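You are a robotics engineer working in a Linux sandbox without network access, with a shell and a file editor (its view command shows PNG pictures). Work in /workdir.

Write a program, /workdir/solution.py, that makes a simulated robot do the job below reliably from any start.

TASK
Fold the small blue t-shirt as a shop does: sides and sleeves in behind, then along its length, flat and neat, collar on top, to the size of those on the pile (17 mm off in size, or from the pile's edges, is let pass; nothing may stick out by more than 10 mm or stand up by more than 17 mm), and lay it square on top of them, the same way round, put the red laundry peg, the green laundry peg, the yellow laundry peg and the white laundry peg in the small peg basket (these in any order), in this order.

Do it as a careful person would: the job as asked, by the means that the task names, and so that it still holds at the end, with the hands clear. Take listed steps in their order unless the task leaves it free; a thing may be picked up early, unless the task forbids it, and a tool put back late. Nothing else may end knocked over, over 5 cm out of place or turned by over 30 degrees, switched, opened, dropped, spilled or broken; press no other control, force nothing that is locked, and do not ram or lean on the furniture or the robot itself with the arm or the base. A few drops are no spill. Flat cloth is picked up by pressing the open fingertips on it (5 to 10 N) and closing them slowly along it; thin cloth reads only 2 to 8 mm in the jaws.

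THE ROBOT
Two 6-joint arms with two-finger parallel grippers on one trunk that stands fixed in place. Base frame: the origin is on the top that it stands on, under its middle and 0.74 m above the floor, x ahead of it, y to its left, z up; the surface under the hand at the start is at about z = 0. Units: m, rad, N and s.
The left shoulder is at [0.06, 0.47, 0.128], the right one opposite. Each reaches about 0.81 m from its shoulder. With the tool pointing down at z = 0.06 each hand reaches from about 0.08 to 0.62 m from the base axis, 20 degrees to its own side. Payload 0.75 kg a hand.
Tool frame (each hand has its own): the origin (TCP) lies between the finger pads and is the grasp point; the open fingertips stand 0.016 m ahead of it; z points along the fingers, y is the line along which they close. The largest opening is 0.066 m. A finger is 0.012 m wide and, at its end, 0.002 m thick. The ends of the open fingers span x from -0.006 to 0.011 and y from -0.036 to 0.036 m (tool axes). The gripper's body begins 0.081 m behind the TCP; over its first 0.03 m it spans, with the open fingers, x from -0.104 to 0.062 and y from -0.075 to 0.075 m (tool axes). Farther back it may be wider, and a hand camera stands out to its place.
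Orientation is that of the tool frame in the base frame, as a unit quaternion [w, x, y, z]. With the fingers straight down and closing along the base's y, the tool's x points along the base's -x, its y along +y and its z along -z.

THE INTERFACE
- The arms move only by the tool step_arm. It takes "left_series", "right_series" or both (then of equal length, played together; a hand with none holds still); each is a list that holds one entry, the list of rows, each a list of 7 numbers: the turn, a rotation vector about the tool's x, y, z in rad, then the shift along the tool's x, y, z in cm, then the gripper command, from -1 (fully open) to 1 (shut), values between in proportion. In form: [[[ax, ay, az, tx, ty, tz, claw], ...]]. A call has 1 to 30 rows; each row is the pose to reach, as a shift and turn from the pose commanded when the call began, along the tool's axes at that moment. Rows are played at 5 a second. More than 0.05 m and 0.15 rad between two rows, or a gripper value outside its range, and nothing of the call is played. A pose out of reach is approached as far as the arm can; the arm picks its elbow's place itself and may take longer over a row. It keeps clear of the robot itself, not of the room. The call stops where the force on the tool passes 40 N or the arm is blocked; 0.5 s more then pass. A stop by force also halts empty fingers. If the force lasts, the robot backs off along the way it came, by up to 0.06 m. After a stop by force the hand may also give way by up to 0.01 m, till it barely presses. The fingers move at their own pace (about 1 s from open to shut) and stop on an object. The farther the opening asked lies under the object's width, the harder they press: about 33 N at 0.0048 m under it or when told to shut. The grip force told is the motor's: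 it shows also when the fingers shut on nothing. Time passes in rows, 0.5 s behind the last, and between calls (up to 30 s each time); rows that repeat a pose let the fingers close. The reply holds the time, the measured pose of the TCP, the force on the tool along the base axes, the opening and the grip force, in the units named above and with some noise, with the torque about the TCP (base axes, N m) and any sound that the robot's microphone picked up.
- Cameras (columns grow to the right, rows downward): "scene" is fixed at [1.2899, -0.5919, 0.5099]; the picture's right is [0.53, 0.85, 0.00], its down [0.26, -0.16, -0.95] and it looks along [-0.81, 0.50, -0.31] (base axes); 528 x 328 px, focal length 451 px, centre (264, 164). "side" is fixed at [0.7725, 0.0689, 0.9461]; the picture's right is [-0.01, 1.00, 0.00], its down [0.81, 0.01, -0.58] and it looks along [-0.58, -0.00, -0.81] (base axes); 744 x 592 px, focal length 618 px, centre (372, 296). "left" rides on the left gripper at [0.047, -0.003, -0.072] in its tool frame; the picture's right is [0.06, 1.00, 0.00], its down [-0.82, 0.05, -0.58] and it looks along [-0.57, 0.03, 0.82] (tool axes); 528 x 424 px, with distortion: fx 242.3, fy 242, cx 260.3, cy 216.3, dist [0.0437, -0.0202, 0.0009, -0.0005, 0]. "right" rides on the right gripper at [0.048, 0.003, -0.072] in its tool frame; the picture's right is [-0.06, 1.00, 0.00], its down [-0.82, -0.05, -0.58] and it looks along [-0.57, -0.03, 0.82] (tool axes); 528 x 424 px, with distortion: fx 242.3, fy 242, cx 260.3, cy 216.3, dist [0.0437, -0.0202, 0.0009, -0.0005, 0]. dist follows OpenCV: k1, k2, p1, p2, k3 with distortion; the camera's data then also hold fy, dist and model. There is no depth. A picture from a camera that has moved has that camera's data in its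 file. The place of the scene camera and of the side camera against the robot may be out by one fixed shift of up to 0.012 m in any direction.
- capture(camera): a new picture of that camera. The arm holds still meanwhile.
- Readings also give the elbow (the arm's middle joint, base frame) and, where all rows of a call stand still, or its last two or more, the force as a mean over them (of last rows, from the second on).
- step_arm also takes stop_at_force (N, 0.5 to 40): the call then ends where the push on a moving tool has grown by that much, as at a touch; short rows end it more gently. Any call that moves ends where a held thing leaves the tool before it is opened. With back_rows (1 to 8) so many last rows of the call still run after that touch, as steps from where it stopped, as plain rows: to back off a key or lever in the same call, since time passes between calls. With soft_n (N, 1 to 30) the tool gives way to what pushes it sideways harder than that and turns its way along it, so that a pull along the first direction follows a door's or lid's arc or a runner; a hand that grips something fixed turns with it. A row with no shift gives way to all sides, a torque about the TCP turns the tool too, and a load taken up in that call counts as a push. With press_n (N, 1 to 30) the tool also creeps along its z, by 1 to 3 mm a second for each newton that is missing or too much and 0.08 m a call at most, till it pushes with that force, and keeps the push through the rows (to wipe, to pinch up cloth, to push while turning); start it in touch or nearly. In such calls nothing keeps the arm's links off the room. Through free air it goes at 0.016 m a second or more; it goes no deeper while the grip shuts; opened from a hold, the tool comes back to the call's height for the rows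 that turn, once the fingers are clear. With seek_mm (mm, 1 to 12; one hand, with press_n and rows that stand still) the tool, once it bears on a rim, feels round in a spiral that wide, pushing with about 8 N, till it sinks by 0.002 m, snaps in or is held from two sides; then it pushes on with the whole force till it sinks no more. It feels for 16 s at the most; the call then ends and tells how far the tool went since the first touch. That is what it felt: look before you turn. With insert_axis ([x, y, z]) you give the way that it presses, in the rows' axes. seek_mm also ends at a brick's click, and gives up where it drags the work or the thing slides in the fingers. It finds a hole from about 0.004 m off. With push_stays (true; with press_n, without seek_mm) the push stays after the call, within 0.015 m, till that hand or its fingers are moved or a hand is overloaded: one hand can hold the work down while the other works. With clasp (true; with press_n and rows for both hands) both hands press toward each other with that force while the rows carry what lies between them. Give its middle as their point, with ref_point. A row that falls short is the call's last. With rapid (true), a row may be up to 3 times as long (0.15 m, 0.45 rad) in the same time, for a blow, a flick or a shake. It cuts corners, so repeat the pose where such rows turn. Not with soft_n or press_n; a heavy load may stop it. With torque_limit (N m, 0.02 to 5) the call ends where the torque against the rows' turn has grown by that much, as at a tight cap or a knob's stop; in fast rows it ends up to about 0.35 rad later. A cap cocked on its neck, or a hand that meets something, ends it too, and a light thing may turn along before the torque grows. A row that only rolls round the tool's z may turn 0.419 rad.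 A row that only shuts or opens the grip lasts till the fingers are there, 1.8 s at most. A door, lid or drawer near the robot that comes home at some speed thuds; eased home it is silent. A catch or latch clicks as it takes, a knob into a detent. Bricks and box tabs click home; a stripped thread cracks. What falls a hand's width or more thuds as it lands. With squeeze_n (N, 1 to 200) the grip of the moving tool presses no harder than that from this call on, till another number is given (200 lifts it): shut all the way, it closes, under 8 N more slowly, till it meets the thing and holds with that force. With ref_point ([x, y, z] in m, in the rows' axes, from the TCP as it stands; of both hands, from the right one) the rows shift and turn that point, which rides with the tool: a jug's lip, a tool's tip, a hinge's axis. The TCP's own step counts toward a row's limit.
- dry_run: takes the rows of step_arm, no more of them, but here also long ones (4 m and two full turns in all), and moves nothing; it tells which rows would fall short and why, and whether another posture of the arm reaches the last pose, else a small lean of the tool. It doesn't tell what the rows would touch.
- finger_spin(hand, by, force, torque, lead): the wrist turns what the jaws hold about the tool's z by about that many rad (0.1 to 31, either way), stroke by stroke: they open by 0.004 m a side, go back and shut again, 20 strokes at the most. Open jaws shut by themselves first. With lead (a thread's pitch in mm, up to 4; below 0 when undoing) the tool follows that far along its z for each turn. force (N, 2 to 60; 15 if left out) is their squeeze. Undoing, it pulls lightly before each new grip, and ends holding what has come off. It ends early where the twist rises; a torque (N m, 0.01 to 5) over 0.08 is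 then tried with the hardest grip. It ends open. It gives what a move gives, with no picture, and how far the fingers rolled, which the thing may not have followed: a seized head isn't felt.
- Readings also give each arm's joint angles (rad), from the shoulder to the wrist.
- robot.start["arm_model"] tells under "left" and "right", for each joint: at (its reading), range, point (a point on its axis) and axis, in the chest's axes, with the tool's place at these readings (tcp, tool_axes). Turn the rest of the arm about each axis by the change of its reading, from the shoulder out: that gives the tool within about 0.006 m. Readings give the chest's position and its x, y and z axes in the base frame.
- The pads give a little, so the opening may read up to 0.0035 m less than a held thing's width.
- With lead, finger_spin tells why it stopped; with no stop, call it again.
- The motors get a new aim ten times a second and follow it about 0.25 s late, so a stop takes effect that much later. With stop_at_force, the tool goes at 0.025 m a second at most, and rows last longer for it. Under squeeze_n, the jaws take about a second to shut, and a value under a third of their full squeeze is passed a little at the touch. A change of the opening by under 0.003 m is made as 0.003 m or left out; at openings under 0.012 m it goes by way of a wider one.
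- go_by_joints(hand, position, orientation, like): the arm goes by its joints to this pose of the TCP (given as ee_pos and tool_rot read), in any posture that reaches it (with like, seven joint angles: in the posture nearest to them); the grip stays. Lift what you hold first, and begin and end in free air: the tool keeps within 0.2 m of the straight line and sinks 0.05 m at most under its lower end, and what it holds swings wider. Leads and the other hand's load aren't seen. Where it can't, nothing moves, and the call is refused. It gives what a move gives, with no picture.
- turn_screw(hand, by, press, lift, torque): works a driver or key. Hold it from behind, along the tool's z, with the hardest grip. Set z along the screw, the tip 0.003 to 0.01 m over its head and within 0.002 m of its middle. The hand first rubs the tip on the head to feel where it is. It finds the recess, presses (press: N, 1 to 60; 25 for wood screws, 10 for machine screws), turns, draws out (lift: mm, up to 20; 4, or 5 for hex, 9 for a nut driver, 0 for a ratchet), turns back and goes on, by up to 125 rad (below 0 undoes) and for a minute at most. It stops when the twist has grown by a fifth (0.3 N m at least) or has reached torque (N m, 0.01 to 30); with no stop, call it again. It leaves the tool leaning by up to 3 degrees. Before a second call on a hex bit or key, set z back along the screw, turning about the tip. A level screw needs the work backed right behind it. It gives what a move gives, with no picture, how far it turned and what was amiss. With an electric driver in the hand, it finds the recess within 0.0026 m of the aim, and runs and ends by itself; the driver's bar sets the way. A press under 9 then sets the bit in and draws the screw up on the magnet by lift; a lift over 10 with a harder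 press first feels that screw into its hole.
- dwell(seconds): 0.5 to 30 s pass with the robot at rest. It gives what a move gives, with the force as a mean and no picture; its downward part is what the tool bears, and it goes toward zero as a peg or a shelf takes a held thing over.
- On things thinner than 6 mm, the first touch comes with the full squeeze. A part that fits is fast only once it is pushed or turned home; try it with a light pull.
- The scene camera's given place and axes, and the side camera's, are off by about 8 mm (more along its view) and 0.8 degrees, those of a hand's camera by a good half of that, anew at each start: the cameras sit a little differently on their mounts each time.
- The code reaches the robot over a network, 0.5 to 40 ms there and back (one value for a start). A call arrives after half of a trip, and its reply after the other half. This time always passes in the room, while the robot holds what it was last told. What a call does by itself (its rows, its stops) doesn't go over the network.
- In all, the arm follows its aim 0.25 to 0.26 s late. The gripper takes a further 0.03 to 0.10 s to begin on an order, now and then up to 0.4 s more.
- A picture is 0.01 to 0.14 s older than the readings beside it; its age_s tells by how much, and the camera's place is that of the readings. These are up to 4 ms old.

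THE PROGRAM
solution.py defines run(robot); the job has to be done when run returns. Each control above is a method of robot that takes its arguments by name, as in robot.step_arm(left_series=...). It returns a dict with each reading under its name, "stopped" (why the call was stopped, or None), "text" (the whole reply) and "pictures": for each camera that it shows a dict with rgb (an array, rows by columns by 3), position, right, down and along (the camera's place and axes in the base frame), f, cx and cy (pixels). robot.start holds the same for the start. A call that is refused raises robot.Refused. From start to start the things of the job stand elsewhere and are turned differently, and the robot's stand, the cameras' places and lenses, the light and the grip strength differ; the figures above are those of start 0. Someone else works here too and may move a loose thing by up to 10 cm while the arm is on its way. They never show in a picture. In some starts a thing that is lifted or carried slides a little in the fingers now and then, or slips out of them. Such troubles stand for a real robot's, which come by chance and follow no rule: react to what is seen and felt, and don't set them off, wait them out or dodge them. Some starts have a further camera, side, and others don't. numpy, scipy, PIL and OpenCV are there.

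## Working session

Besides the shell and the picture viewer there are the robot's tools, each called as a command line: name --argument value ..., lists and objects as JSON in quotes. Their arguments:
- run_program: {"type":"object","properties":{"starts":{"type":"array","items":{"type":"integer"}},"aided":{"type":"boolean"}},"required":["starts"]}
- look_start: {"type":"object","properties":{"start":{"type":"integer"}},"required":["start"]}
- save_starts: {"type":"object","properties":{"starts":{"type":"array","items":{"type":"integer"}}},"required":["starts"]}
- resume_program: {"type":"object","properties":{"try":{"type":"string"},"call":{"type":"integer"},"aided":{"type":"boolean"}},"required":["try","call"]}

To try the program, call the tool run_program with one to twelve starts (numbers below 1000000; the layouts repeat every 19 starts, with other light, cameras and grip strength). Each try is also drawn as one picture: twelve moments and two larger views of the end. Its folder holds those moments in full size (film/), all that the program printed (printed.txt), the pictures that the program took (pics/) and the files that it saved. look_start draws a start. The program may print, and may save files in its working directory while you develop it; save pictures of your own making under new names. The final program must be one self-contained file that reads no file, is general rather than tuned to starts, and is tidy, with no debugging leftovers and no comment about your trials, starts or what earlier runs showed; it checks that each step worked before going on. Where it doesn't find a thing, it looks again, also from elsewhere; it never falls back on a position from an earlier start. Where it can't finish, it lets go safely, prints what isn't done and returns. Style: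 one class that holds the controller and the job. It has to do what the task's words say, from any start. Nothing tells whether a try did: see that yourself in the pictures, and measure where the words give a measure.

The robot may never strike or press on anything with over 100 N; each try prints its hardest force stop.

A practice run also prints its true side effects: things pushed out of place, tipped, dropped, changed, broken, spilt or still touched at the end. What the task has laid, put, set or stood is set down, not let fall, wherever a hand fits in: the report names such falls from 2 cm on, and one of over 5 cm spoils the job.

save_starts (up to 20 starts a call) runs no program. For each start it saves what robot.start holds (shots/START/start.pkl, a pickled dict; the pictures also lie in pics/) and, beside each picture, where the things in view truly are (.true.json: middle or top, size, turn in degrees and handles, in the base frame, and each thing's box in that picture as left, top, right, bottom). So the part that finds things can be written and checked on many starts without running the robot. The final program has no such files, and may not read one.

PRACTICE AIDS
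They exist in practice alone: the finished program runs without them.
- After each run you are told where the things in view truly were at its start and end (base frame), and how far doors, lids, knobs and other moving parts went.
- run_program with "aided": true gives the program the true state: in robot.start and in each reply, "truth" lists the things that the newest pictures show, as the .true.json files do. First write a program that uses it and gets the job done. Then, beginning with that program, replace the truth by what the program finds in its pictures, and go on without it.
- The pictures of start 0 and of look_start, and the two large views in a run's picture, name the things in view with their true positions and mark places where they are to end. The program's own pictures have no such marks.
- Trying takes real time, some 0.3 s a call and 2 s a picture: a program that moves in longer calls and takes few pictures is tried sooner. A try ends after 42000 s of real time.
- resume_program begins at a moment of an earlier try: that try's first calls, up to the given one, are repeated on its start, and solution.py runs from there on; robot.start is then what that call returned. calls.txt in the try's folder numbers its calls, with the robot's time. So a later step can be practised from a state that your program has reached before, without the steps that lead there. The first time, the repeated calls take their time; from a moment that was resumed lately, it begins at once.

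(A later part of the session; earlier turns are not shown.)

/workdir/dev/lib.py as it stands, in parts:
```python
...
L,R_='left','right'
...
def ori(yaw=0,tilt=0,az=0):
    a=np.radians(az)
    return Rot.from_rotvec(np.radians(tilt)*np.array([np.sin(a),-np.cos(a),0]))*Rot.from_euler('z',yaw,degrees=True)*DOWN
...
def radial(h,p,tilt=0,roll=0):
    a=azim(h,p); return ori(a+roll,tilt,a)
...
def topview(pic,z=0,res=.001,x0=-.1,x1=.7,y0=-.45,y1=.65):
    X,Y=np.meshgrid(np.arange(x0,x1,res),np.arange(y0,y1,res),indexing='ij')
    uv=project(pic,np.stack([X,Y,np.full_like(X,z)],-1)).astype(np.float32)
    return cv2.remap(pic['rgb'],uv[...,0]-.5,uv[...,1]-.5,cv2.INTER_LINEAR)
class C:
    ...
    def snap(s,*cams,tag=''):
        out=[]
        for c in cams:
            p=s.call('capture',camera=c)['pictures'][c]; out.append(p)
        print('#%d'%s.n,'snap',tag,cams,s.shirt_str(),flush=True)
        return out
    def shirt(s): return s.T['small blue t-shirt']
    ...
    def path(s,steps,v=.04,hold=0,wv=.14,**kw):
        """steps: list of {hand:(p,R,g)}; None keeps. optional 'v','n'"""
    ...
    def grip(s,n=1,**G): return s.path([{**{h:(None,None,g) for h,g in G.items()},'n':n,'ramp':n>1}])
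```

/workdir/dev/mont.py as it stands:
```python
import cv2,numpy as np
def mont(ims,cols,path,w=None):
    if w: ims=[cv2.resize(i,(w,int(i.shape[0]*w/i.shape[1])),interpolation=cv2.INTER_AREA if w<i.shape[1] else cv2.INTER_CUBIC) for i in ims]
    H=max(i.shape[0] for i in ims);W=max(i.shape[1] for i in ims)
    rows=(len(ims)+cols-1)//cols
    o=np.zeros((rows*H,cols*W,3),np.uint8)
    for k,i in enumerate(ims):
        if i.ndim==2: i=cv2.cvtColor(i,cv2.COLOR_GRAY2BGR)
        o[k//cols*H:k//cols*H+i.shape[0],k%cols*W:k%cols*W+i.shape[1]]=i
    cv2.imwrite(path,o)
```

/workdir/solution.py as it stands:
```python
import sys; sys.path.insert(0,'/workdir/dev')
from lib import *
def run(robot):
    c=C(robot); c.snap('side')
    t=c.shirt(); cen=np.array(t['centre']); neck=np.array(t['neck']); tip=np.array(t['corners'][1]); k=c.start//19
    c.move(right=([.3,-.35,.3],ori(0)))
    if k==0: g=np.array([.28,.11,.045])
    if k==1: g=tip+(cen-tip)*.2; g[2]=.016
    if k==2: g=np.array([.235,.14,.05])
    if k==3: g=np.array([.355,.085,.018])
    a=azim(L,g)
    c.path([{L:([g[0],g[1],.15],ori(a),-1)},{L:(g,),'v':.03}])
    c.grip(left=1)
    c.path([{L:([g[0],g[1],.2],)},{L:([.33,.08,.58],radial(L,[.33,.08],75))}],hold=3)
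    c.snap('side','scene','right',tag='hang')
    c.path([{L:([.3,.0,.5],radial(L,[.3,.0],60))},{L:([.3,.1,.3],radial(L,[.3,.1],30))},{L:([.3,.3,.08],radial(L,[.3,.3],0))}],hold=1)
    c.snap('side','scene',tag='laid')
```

run_program --starts '[0,19,38,57]' --aided true

```text
start 0: the program ran to its end; ended at 15 s after 11 calls; force stops 0; side effects: ww tee is still touched; picture: runs/003_start0/film.png
truly, at the start (base frame, m): small blue t-shirt middle [0.311, 0.153, 0.033], its own corners (two of the hem, then the upper outer ends) [[0.331, 0.09, 0.002], [0.338, 0.123, 0.001], [0.267, 0.213, 0.001], [0.365, 0.09, 0.001]], the middle of its top edge [0.294, 0.099, 0.03], 21% lying open; red laundry peg middle [0.371, -0.389, 0.008], turned 164.0 degrees; small peg basket top [0.159, -0.218, 0.006], turned -94.0 degrees; green laundry peg middle [0.336, -0.3, 0.008], turned -18.0 degrees; yellow laundry peg middle [0.319, -0.204, 0.008], turned -151.0 degrees; white laundry peg middle [0.436, -0.054, 0.008], turned 111.0 degrees; folded yellow t-shirt middle [0.314, 0.522, 0.031], turned 93.0 degrees; folded cream t-shirt middle [0.303, 0.516, 0.01], turned 91.0 degrees; small peg basket middle [0.159, -0.218, 0.027], turned 86.0 degrees
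truly, at the end (base frame, m): small blue t-shirt middle [0.267, 0.182, 0.026], its own corners (two of the hem, then the upper outer ends) [[0.328, 0.098, 0.002], [0.26, -0.003, 0.002], [0.31, 0.046, 0.022], [0.32, 0.257, 0.001]], the middle of its top edge [0.324, 0.259, 0.01], 28% lying open; red laundry peg middle [0.371, -0.389, 0.008], turned 164.0 degrees; small peg basket top [0.159, -0.218, 0.006], turned -94.0 degrees; green laundry peg middle [0.336, -0.3, 0.008], turned -18.0 degrees; yellow laundry peg middle [0.319, -0.204, 0.008], turned -151.0 degrees; white laundry peg middle [0.436, -0.054, 0.008], turned 111.0 degrees; folded cream t-shirt middle [0.303, 0.516, 0.01], turned 91.0 degrees; folded yellow t-shirt middle [0.314, 0.522, 0.031], turned 93.0 degrees; small peg basket middle [0.159, -0.218, 0.027], turned 86.0 degrees
#1 snap  ('side',) centre=[0.311,0.153,0.033] top_z=0.107 own_corners=[[0.331,0.09,0.002],[0.338,0.123,0.001],[0.267,0.213,0.001],[0.365,0.09,0.001]] lies_open=0.21 neck=[0.294,0.099,0.03]
#2 step_arm real 1.0 clock 1.0  
     r cmd [ 0.3  -0.35  0.3 ] err [ 2.1  3.4 -1.4] F [10.3, 5.5, 8.0] w 0.0659 0.1 rot [-0.6  0.8  0.2]
#3 step_arm real 36.0 clock 4.4  
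     l cmd [0.28  0.11  0.045] err [3.  0.8 4. ] F [2.4, -1.3, 6.2] w 0.0659 0.0 rot [ 0.2 -0.8  0.2]
#4 step_arm real 81.5 clock 6.5  
     l cmd [0.28  0.11  0.045] err [2.3 1.1 0.2] F [1.1, -4.0, 3.8] w 0.0034 33.2 rot [ 0.3 -0.7  0. ]
#5 step_arm real 69.9 clock 10.4  
     l cmd [0.33 0.08 0.58] err [-5.7 -4.2 -5.5] F [-6.4, 10.3, -15.6] w 0.0034 32.7 rot [ 1.2 -0.3 -0.1]
#8 snap hang ('side', 'scene', 'right') centre=[0.337,0.063,0.383] top_z=0.589 own_corners=[[0.398,0.067,0.227],[0.326,0.082,0.162],[0.354,0.008,0.283],[0.419,0.113,0.435]] lies_open=0.12 neck=[0.387,0.039,0.526]
#9 step_arm real 55.5 clock 14.7  
     l cmd [0.3  0.3  0.08] err [ 1.1 -1.6  5. ] F [0.7, -1.4, 5.8] w 0.0032 32.5 rot [-0.  -0.8 -0.3]
#11 snap laid ('side', 'scene') centre=[0.267,0.182,0.026] top_z=0.084 own_corners=[[0.328,0.098,0.002],[0.26,-0.003,0.002],[0.31,0.046,0.022],[0.32,0.257,0.001]] lies_open=0.28 neck=[0.324,0.259,0.01]

start 19: the program ran to its end; ended at 18 s after 11 calls; force stops 0; side effects: ww tee is still touched; picture: runs/003_start19/film.png
truly, at the start (base frame, m): small blue t-shirt middle [0.311, 0.153, 0.033], its own corners (two of the hem, then the upper outer ends) [[0.331, 0.09, 0.002], [0.338, 0.123, 0.001], [0.267, 0.213, 0.001], [0.365, 0.09, 0.001]], the middle of its top edge [0.294, 0.099, 0.03], 21% lying open; red laundry peg middle [0.371, -0.389, 0.008], turned 164.0 degrees; small peg basket top [0.159, -0.218, 0.006], turned -94.0 degrees; green laundry peg middle [0.336, -0.3, 0.008], turned -18.0 degrees; yellow laundry peg middle [0.319, -0.204, 0.008], turned -151.0 degrees; white laundry peg middle [0.436, -0.054, 0.008], turned 111.0 degrees; small peg basket middle [0.159, -0.218, 0.027], turned 86.0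 degrees
truly, at the end (base frame, m): small blue t-shirt middle [0.303, 0.143, 0.027], its own corners (two of the hem, then the upper outer ends) [[0.386, -0.011, 0.011], [0.339, 0.179, 0.002], [0.301, 0.308, 0.001], [0.29, -0.009, 0.001]], the middle of its top edge [0.258, 0.113, 0.002], 30% lying open; red laundry peg middle [0.371, -0.389, 0.008], turned 164.0 degrees; small peg basket top [0.159, -0.218, 0.006], turned -94.0 degrees; green laundry peg middle [0.336, -0.3, 0.008], turned -18.0 degrees; yellow laundry peg middle [0.319, -0.204, 0.008], turned -151.0 degrees; white laundry peg middle [0.436, -0.054, 0.008], turned 111.0 degrees; folded cream t-shirt middle [0.303, 0.516, 0.01], turned 91.0 degrees; folded yellow t-shirt middle [0.314, 0.522, 0.031], turned 93.0 degrees; small peg basket middle [0.159, -0.218, 0.027], turned 86.0 degrees
#1 snap  ('side',) centre=[0.311,0.153,0.033] top_z=0.107 own_corners=[[0.331,0.09,0.002],[0.338,0.123,0.001],[0.267,0.213,0.001],[0.365,0.09,0.001]] lies_open=0.21 neck=[0.294,0.099,0.03]
#2 step_arm real 1.0 clock 1.0  
     r cmd [ 0.3  -0.35  0.3 ] err [ 4.8 -0.1 -3.9] F [9.3, 4.5, 5.3] w 0.0661 0.0 rot [-0.2  0.3 -0. ]
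#3 step_arm real 26.6 clock 3.9  
     l cmd [0.296 0.255 0.016] err [ 1.  -4.2  9.1] F [1.3, -2.8, 9.7] w 0.0661 0.1 rot [-1.4 -0.7 -0. ]
#4 step_arm real 158.9 clock 9.4  
     l cmd [0.296 0.255 0.016] err [ 0.3 -4.3  7.4] F [-0.2, -0.9, 7.1] w 0.0028 13.4 rot [-1.5 -0.7 -0. ]
#5 step_arm real 56.3 clock 13.8  
     l cmd [0.33 0.08 0.58] err [-3.   6.8  1.4] F [-7.9, 7.9, -15.7] w 0.0028 12.9 rot [-0.1  0.4 -0.1]
#8 snap hang ('side', 'scene', 'right') centre=[0.346,0.062,0.391] top_z=0.584 own_corners=[[0.409,0.021,0.21],[0.399,0.122,0.371],[0.365,0.12,0.471],[0.335,0.039,0.188]] lies_open=0.11 neck=[0.329,0.095,0.353]
#9 step_arm real 58.7 clock 17.9  
     l cmd [0.3  0.3  0.08] err [ 0.3 -2.9  5.8] F [1.0, -1.1, 5.9] w 0.0028 12.5 rot [-1.4 -0.4  0. ]
#11 snap laid ('side', 'scene') centre=[0.303,0.143,0.027] top_z=0.08 own_corners=[[0.386,-0.011,0.011],[0.339,0.179,0.002],[0.301,0.308,0.001],[0.29,-0.009,0.001]] lies_open=0.3 neck=[0.258,0.113,0.002]

start 38: the program ran to its end; ended at 14 s after 11 calls; force stops 0; side effects: ww tee is still touched; picture: runs/003_start38/film.png
truly, at the start (base frame, m): small blue t-shirt middle [0.311, 0.153, 0.033], its own corners (two of the hem, then the upper outer ends) [[0.331, 0.09, 0.002], [0.338, 0.123, 0.001], [0.267, 0.213, 0.001], [0.365, 0.09, 0.001]], the middle of its top edge [0.294, 0.099, 0.03], 21% lying open; red laundry peg middle [0.371, -0.389, 0.008], turned 164.0 degrees; small peg basket top [0.159, -0.218, 0.006], turned -94.0 degrees; green laundry peg middle [0.336, -0.3, 0.008], turned -18.0 degrees; yellow laundry peg middle [0.319, -0.204, 0.008], turned -151.0 degrees; white laundry peg middle [0.436, -0.054, 0.008], turned 111.0 degrees; small peg basket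 middle [0.159, -0.218, 0.027], turned 86.0 degrees
truly, at the end (base frame, m): small blue t-shirt middle [0.307, 0.221, 0.028], its own corners (two of the hem, then the upper outer ends) [[0.286, 0.056, 0.014], [0.308, 0.046, 0.002], [0.253, 0.247, 0.001], [0.343, 0.21, 0.001]], the middle of its top edge [0.313, 0.217, 0.053], 19% lying open; red laundry peg middle [0.371, -0.389, 0.008], turned 164.0 degrees; small peg basket top [0.159, -0.218, 0.006], turned -94.0 degrees; green laundry peg middle [0.336, -0.3, 0.008], turned -18.0 degrees; yellow laundry peg middle [0.319, -0.204, 0.008], turned -151.0 degrees; white laundry peg middle [0.436, -0.054, 0.008], turned 111.0 degrees; folded cream t-shirt middle [0.303, 0.516, 0.01], turned 91.0 degrees; folded yellow t-shirt middle [0.314, 0.522, 0.031], turned 93.0 degrees; small peg basket middle [0.159, -0.218, 0.027], turned 86.0 degrees
#1 snap  ('side',) centre=[0.311,0.153,0.033] top_z=0.107 own_corners=[[0.331,0.09,0.002],[0.338,0.123,0.001],[0.267,0.213,0.001],[0.365,0.09,0.001]] lies_open=0.21 neck=[0.294,0.099,0.03]
#2 step_arm real 1.1 clock 1.0  
     r cmd [ 0.3  -0.35  0.3 ] err [ 2.3  3.3 -0.9] F [10.0, 5.6, 8.4] w 0.0659 0.0 rot [-0.3  1.1  0.1]
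#3 step_arm real 25.7 clock 3.9  
     l cmd [0.235 0.14  0.05 ] err [ 1.4 -2.1  9. ] F [0.5, -1.8, 4.6] w 0.0659 0.1 rot [-1.  -0.5 -0.1]
#4 step_arm real 67.6 clock 5.9  
     l cmd [0.235 0.14  0.05 ] err [ 1.4 -0.9  6.7] F [0.7, -1.5, 3.8] w 0.0069 17.5 rot [-1.  -0.6  0.2]
#5 step_arm real 97.0 clock 9.8  
     l cmd [0.33 0.08 0.58] err [-5.7  7.6  4.1] F [-7.0, 7.8, -14.8] w 0.0067 16.7 rot [ 0.1  0.  -0.2]
#8 snap hang ('side', 'scene', 'right') centre=[0.36,0.047,0.472] top_z=0.608 own_corners=[[0.34,-0.023,0.324],[0.361,0.004,0.287],[0.303,0.044,0.396],[0.415,0.065,0.409]] lies_open=0.1 neck=[0.323,-0.01,0.552]
#9 step_arm real 66.1 clock 14.0  
     l cmd [0.3  0.3  0.08] err [-1.8 -3.1  3.7] F [0.8, -1.3, 6.2] w 0.0067 16.9 rot [-1.5 -0.5 -0.2]
#11 snap laid ('side', 'scene') centre=[0.307,0.221,0.028] top_z=0.096 own_corners=[[0.286,0.056,0.014],[0.308,0.046,0.002],[0.253,0.247,0.001],[0.343,0.21,0.001]] lies_open=0.19 neck=[0.313,0.217,0.053]

start 57: the program ran to its end; ended at 19 s after 11 calls; force stops 0; side effects: ww tee is still touched; picture: runs/003_start57/film.png
truly, at the start (base frame, m): small blue t-shirt middle [0.311, 0.153, 0.033], its own corners (two of the hem, then the upper outer ends) [[0.331, 0.09, 0.002], [0.338, 0.123, 0.001], [0.267, 0.213, 0.001], [0.365, 0.09, 0.001]], the middle of its top edge [0.294, 0.099, 0.03], 21% lying open; red laundry peg middle [0.371, -0.389, 0.008], turned 164.0 degrees; small peg basket top [0.159, -0.218, 0.006], turned -94.0 degrees; green laundry peg middle [0.336, -0.3, 0.008], turned -18.0 degrees; yellow laundry peg middle [0.319, -0.204, 0.008], turned -151.0 degrees; white laundry peg middle [0.436, -0.054, 0.008], turned 111.0 degrees; folded yellow t-shirt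 middle [0.314, 0.522, 0.031], turned 93.0 degrees; folded cream t-shirt middle [0.303, 0.516, 0.01], turned 91.0 degrees; small peg basket middle [0.159, -0.218, 0.027], turned 86.0 degrees
truly, at the end (base frame, m): small blue t-shirt middle [0.305, 0.192, 0.029], its own corners (two of the hem, then the upper outer ends) [[0.283, 0.305, 0.067], [0.268, 0.047, 0.009], [0.308, 0.068, 0.007], [0.313, 0.301, 0.072]], the middle of its top edge [0.302, 0.235, 0.008], 24% lying open; red laundry peg middle [0.371, -0.389, 0.008], turned 164.0 degrees; small peg basket top [0.159, -0.218, 0.006], turned -94.0 degrees; green laundry peg middle [0.336, -0.3, 0.008], turned -18.0 degrees; yellow laundry peg middle [0.319, -0.204, 0.008], turned -151.0 degrees; white laundry peg middle [0.436, -0.054, 0.008], turned 111.0 degrees; folded cream t-shirt middle [0.303, 0.516, 0.01], turned 91.0 degrees; folded yellow t-shirt middle [0.314, 0.522, 0.031], turned 93.0 degrees; small peg basket middle [0.159, -0.218, 0.027], turned 86.0 degrees
#1 snap  ('side',) centre=[0.311,0.153,0.033] top_z=0.107 own_corners=[[0.331,0.09,0.002],[0.338,0.123,0.001],[0.267,0.213,0.001],[0.365,0.09,0.001]] lies_open=0.21 neck=[0.294,0.099,0.03]
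#2 step_arm real 1.4 clock 1.4  
     r cmd [ 0.3  -0.35  0.3 ] err [ 2.4  0.1 -7.4] F [1.9, 0.0, -6.4] w 0.066 0.0 rot [-0.8  1.   0. ]
#3 step_arm real 25.0 clock 4.9  
     l cmd [0.355 0.085 0.018] err [3.3 1.2 3.4] F [1.9, -2.1, 6.2] w 0.066 0.0 rot [ 0.2 -0.5  0.2]
#4 step_arm real 157.0 clock 10.5  
     l cmd [0.355 0.085 0.018] err [2.3 1.2 1.1] F [2.8, -3.4, 7.3] w 0.0061 4.5 rot [ 0.3 -0.5  0.2]
#5 step_arm real 60.7 clock 14.6  
     l cmd [0.33 0.08 0.58] err [  2.4  -8.1 -14.3] F [-0.7, 2.0, -8.4] w 0.0058 3.9 rot [2.1 0.5 0.2]
#8 snap hang ('side', 'scene', 'right') centre=[0.34,0.074,0.36] top_z=0.581 own_corners=[[0.335,0.056,0.53],[0.321,0.001,0.265],[0.353,0.116,0.117],[0.347,0.058,0.563]] lies_open=0.1 neck=[0.276,0.104,0.355]
#9 step_arm real 83.2 clock 18.8  
     l cmd [0.3  0.3  0.08] err [ 0.6 -0.4  3.7] F [1.5, -2.6, 5.4] w 0.0058 4.2 rot [-0.1 -0.7 -0.1]
#11 snap laid ('side', 'scene') centre=[0.305,0.192,0.029] top_z=0.103 own_corners=[[0.283,0.305,0.067],[0.268,0.047,0.009],[0.308,0.068,0.007],[0.313,0.301,0.072]] lies_open=0.24 neck=[0.302,0.235,0.008]
```

```bash
cd /workdir; ls -la --time-style=full-iso runs runs/*/solution.py runs/*/film.png
```

```text
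-rw-r--r-- 1 agent agent 1166648 1970-01-01 00:00:00.000000000 +0000 runs/002_start0/film.png
-rw-r--r-- 1 agent agent    2120 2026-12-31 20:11:40.999795689 +0000 runs/002_start0/solution.py
-rw-r--r-- 1 agent agent 1150577 1970-01-01 00:00:00.000000000 +0000 runs/003_start0/film.png
-rw-r--r-- 1 agent agent     834 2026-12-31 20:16:57.727674160 +0000 runs/003_start0/solution.py
-rw-r--r-- 1 agent agent 1032506 1970-01-01 00:00:00.000000000 +0000 runs/003_start19/film.png
-rw-r--r-- 1 agent agent     834 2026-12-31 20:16:56.937311997 +0000 runs/003_start19/solution.py
-rw-r--r-- 1 agent agent 1198677 1970-01-01 00:00:00.000000000 +0000 runs/003_start38/film.png
-rw-r--r-- 1 agent agent     834 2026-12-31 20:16:58.286315167 +0000 runs/003_start38/solution.py
-rw-r--r-- 1 agent agent 1271550 1970-01-01 00:00:00.000000000 +0000 runs/003_start57/film.png
-rw-r--r-- 1 agent agent     834 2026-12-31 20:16:58.715987271 +0000 runs/003_start57/solution.py

runs:
total 28
drwxr-xr-x 7 agent agent 4096 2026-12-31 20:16:58.708777087 +0000 .
drwxr-xr-x 7 agent agent 4096 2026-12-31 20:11:40.992765475 +0000 ..
drwxr-xr-x 4 agent agent 4096 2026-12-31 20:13:46.024770045 +0000 002_start0
drwxr-xr-x 4 agent agent 4096 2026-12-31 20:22:13.056788576 +0000 003_start0
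drwxr-xr-x 4 agent agent 4096 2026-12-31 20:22:55.224790117 +0000 003_start19
drwxr-xr-x 4 agent agent 4096 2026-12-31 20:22:38.476789505 +0000 003_start38
drwxr-xr-x 4 agent agent 4096 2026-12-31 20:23:20.176791029 +0000 003_start57
```

```bash
cd /workdir; cat > dev/v.py <<'E'
import sys,glob,json,os;sys.path.insert(0,'/workdir/dev')
from mont import *
from lib import topview,project
def load(f):
    p=json.load(open(f[:-4]+'.json'))
    p={k:(np.array(v) if isinstance(v,list) else v) for k,v in p.items()}
    p['rgb']=cv2.imread(f)[:,:,::-1].copy(); return p
def blue(rgb):
    h=cv2.cvtColor(rgb,cv2.COLOR_RGB2HSV); return (h[...,0]>88)&(h[...,0]<108)&(h[...,1]>75)&(h[...,2]>40)
def crop(rgb,size=400,pad=25):
    n,l,s,c=cv2.connectedComponentsWithStats(blue(rgb).astype(np.uint8))
    if n<2: return cv2.resize(rgb,(size,size))
    x,y,w,h,_=s[1+np.argmax(s[1:,4])]; r=max(w,h)/2+pad; k=size/(2*r)
    return cv2.warpAffine(rgb,np.array([[k,0,size/2-k*(x+w/2)],[0,k,size/2-k*(y+h/2)]]),(size,size),flags=cv2.INTER_CUBIC)
if __name__=='__main__':
    # v.py mode cols size globs...   mode: c crop, f full, t top view
    mode,cols,size=sys.argv[1],int(sys.argv[2]),int(sys.argv[3]); ims=[]
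    for g in sys.argv[4:]:
        for f in sorted(glob.glob('/workdir/runs/'+g+'.png'),key=lambda f:[int(x) if x.isdigit() else x for x in __import__('re').split(r'(\d+)',f)]):
            if mode=='f': i=cv2.imread(f)[:,:,::-1]; i=cv2.resize(i,(size,i.shape[0]*size//i.shape[1]),interpolation=cv2.INTER_AREA if size<i.shape[1] else cv2.INTER_CUBIC)
            elif mode=='c': i=crop(cv2.imread(f)[:,:,::-1].copy(),size)
            else:
                res=.9/size; i=topview(load(f),0.005,res,-.05,.6,-.35,.55)
                for x in np.arange(0,.6,.1):
                    for y in np.arange(-.3,.55,.1): cv2.circle(i,(int((y+.35)/res),int((x+.05)/res)),2 if abs(y)>.01 else 3,(255,255,255),-1)
            i=i[:,:,::-1].copy(); cv2.putText(i,f[14:-4].replace('start','').replace('/pics',''),(3,14),0,.45,(0,0,255),1); ims.append(i)
    mont(ims,cols,'/workdir/dev/a.png')
E
python3 dev/v.py c 4 400 '003*/pics/007_scene' '003*/pics/006_side'  '003*/pics/008_scene' '003*/pics/007_side' '003*/pics/011_side'; ls runs/003_start0/pics/*.png
```

```text
runs/003_start0/pics/000_left.png
runs/003_start0/pics/000_right.png
runs/003_start0/pics/000_scene.png
runs/003_start0/pics/000_side.png
runs/003_start0/pics/001_side.png
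runs/003_start0/pics/007_side.png
runs/003_start0/pics/008_scene.png
runs/003_start0/pics/009_right.png
runs/003_start0/pics/011_side.png
runs/003_start0/pics/012_scene.png
```

View /workdir/dev/a.png

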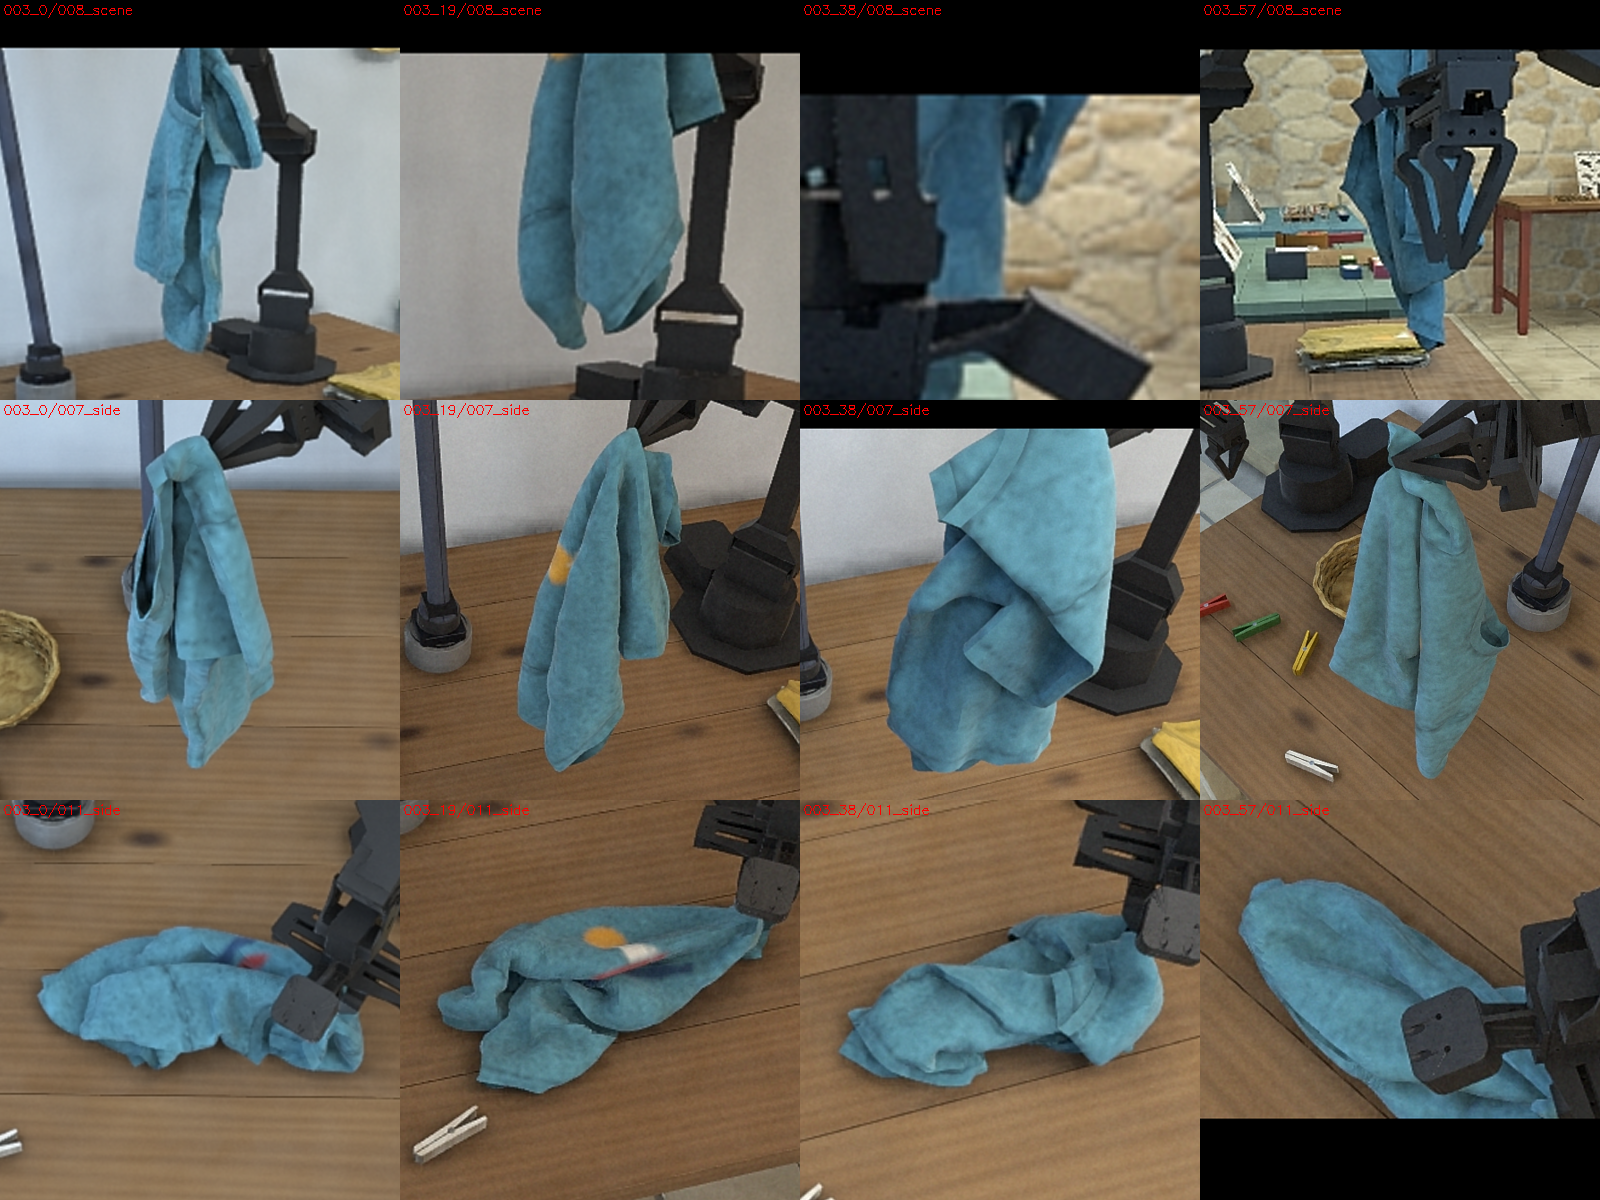

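```bash
cd /workdir; cat >> dev/lib.py <<'E'
import sys
def quiet():
    sys.stdout=open('log.txt','w')
def air_grab(c,h,p,tilt=75):
    p=np.array(p); R=radial(h,p,tilt); z=R.apply([0,0,1])
    c.path([{h:(p-.12*z,R,-1)},{h:(p+.005*z,),'v':.03}])
    c.grip(**{h:1})
E
cat > solution.py <<'E'
import sys; sys.path.insert(0,'/workdir/dev')
from lib import *
def run(robot):
    quiet()
    c=C(robot); c.snap('side')
    oc=np.array(c.shirt()['own_corners'])
    air_grab(c,R_,oc[3]+[0,0,.02])
    c.snap('side','right')
    c.path([{L:([.33,.22,.45],radial(L,[.33,.22],60)),R_:([.33,-.05,.45],radial(R_,[.33,-.05],70))}])
    c.grip(left=-1)
    c.path([{L:([.25,.3,.35],radial(L,[.25,.3],30)),R_:([.33,.0,.62],radial(R_,[.33,0],80))}],hold=4)
    c.snap('side','scene','left')
    oc=np.array(c.shirt()['own_corners'])
    air_grab(c,L,oc[2]+[0,0,.02],70)
    c.snap('side','left')
    c.path([{L:([.33,.2,.3],radial(L,[.33,.2],50))},{L:([.33,.21,.5],ori(-90,70,-90)),R_:([.33,-.21,.5],ori(90,70,90))}],hold=3)
    c.snap('side','scene')
E
```

```text
(no output)
```

resume_program --try "runs/003_start19" --call 8 --aided true

```text
start 19: the program ran to its end; ended at 31 s after 18 calls; force stops 0; side effects: none; picture: runs/004_start19/film.png
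truly, at the start (base frame, m): small blue t-shirt middle [0.311, 0.153, 0.033], its own corners (two of the hem, then the upper outer ends) [[0.331, 0.09, 0.002], [0.338, 0.123, 0.001], [0.267, 0.213, 0.001], [0.365, 0.09, 0.001]], the middle of its top edge [0.294, 0.099, 0.03], 21% lying open; red laundry peg middle [0.371, -0.389, 0.008], turned 164.0 degrees; small peg basket top [0.159, -0.218, 0.006], turned -94.0 degrees; green laundry peg middle [0.336, -0.3, 0.008], turned -18.0 degrees; yellow laundry peg middle [0.319, -0.204, 0.008], turned -151.0 degrees; white laundry peg middle [0.436, -0.054, 0.008], turned 111.0 degrees; small peg basket middle [0.159, -0.218, 0.027], turned 86.0 degrees
truly, at the end (base frame, m): small blue t-shirt middle [0.349, 0.206, 0.031], its own corners (two of the hem, then the upper outer ends) [[0.431, 0.181, 0.001], [0.395, 0.291, 0.002], [0.31, 0.314, 0.003], [0.358, 0.192, 0.001]], the middle of its top edge [0.317, 0.235, 0.011], 17% lying open; red laundry peg middle [0.371, -0.389, 0.008], turned 164.0 degrees; small peg basket top [0.159, -0.218, 0.006], turned -94.0 degrees; green laundry peg middle [0.336, -0.3, 0.008], turned -18.0 degrees; yellow laundry peg middle [0.319, -0.204, 0.008], turned -151.0 degrees; white laundry peg middle [0.436, -0.054, 0.008], turned 111.0 degrees
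```

```bash
cd /workdir; d=$(ls -d runs/004*); echo $d; cat $d/log.txt; cat $d/calls.txt | tr '\n' ';'; ls $d/pics/*.png; python3 dev/v.py f 3 600 '004*/pics/0[0-9][1-9]_s*' '004*/pics/0[1-9]0_s*'
```

```text
runs/004_start19
#1 snap  ('side',) centre=[0.346,0.062,0.391] top_z=0.584 own_corners=[[0.409,0.021,0.21],[0.399,0.121,0.371],[0.365,0.12,0.471],[0.335,0.039,0.188]] lies_open=0.11 neck=[0.33,0.095,0.353]
#2 step_arm real 22.2 clock 16.6  ["right hand out of reach, approached as far as the arm canrow 11 (row 11: the arm can't take that pose from this posture; short by 0.009 m and 0.052 rad)"]
     r cmd [0.337 0.043 0.207] err [ -54.  -140.3   49.3] F [-0.8, 0.9, 1.9] w 0.0661 0.0 rot [-4.2  7.1 -7. ]
#3 step_arm real 10.2 clock 18.1  
     r cmd [ 0.283 -0.097  0.256] err [-1.4  1.5 -1.1] F [-1.5, -0.4, 1.2] w 0.0 24.9 rot [-0.  -0.4  0.8]
#5 snap  ('side', 'right') centre=[0.349,0.057,0.392] top_z=0.585 own_corners=[[0.416,0.012,0.213],[0.4,0.118,0.371],[0.364,0.118,0.47],[0.342,0.026,0.19]] lies_open=0.11 neck=[0.331,0.088,0.353]
#6 step_arm real 14.2 clock 20.1  
     l cmd [0.33 0.22 0.45] err [ 4.7 -6.8 -1.8] F [3.8, -6.3, 7.2] w 0.0024 13.0 rot [-0.3  0.1 -0. ]
     r cmd [ 0.33 -0.05  0.45] err [-5.9  1.3 -9.8] F [-6.3, -8.5, -9.4] w 0.0 25.1 rot [-0.7  0.   0.8]
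#7 step_arm real 14.0 clock 21.6  
     l cmd [0.33 0.22 0.45] err [ 3.7 -5.  -3.2] F [4.4, -5.9, 9.7] w 0.0661 0.1 rot [-0.2  0.3 -0.1]
#8 step_arm real 9.8 clock 23.2  ['right hand out of reach, approached as far as the arm canrow 5 (row 5: the arm is stretched; short by 0.029 m and 0.035 rad)']
     l cmd [0.25 0.3  0.35] err [ 4.5 -6.6  0.6] F [4.9, -5.4, 6.8] w 0.0661 0.1 rot [-0.9 -0.6 -0.1]
     r cmd [0.33 0.   0.62] err [ -2.1  -4.3 -35.2] F [-2.9, -4.4, -2.9] w 0.0 25.1 rot [-2.1  1.1 -0. ]
#11 snap  ('side', 'scene', 'left') centre=[0.349,0.206,0.031] top_z=0.1 own_corners=[[0.431,0.181,0.001],[0.395,0.291,0.002],[0.31,0.314,0.003],[0.358,0.192,0.001]] lies_open=0.17 neck=[0.317,0.235,0.011]
#12 step_arm real 2.1 clock 25.4  ["left hand out of reach, approached as far as the arm canrow 7 (row 7: the arm would meet the robot's body; short by 0.019 m and 0.052 rad)"]
     l cmd [0.314 0.312 0.021] err [-93.3  50.4  97.3] F [6.2, -3.5, 4.5] w 0.0661 0.1 rot [ 4.   6.2 -1.5]
#13 step_arm real 1.3 clock 26.9  
     l cmd [0.221 0.362 0.119] err [ 0.2 -0.1  0.1] F [1.9, -0.5, 2.6] w 0.0 23.5 rot [ 0.2 -0.5 -0.2]
#15 snap  ('side', 'left') centre=[0.349,0.206,0.031] top_z=0.1 own_corners=[[0.431,0.181,0.001],[0.395,0.291,0.002],[0.31,0.314,0.003],[0.358,0.192,0.001]] lies_open=0.17 neck=[0.317,0.235,0.011]
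#16 step_arm real 3.9 clock 31.0  
     l cmd [0.33 0.21 0.5 ] err [-3.9 -1.5 -2.8] F [-9.1, 0.3, -11.0] w 0.0 23.2 rot [ 0.6  0.  -0.1]
     r cmd [ 0.33 -0.21  0.5 ] err [ 8.7  1.3 -6.5] F [11.0, 4.8, 10.5] w 0.0 24.7 rot [0.4 1.  0.1]
#18 snap  ('side', 'scene') centre=[0.349,0.206,0.031] top_z=0.1 own_corners=[[0.431,0.181,0.001],[0.395,0.291,0.002],[0.31,0.314,0.003],[0.358,0.192,0.001]] lies_open=0.17 neck=[0.317,0.235,0.011]
1 0.1 s capture;2 1.0 s step_arm;3 3.9 s step_arm;4 9.4 s step_arm;5 13.8 s step_arm;6 13.8 s capture;7 13.8 s capture;8 13.8 s capture;9 13.8 s capture;10 16.6 s step_arm;11 18.1 s step_arm;12 18.1 s capture;13 18.2 s capture;14 20.1 s step_arm;15 21.6 s step_arm;16 23.2 s step_arm;17 23.2 s capture;18 23.2 s capture;19 23.2 s capture;20 25.4 s step_arm;21 26.9 s step_arm;22 26.9 s capture;23 26.9 s capture;24 31.0 s step_arm;25 31.0 s capture;26 31.0 s capture;runs/004_start19/pics/010_right.png
runs/004_start19/pics/011_side.png
runs/004_start19/pics/015_side.png
runs/004_start19/pics/016_right.png
runs/004_start19/pics/021_side.png
runs/004_start19/pics/022_scene.png
runs/004_start19/pics/023_left.png
runs/004_start19/pics/026_side.png
runs/004_start19/pics/027_left.png
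runs/004_start19/pics/030_side.png
runs/004_start19/pics/031_scene.png
```

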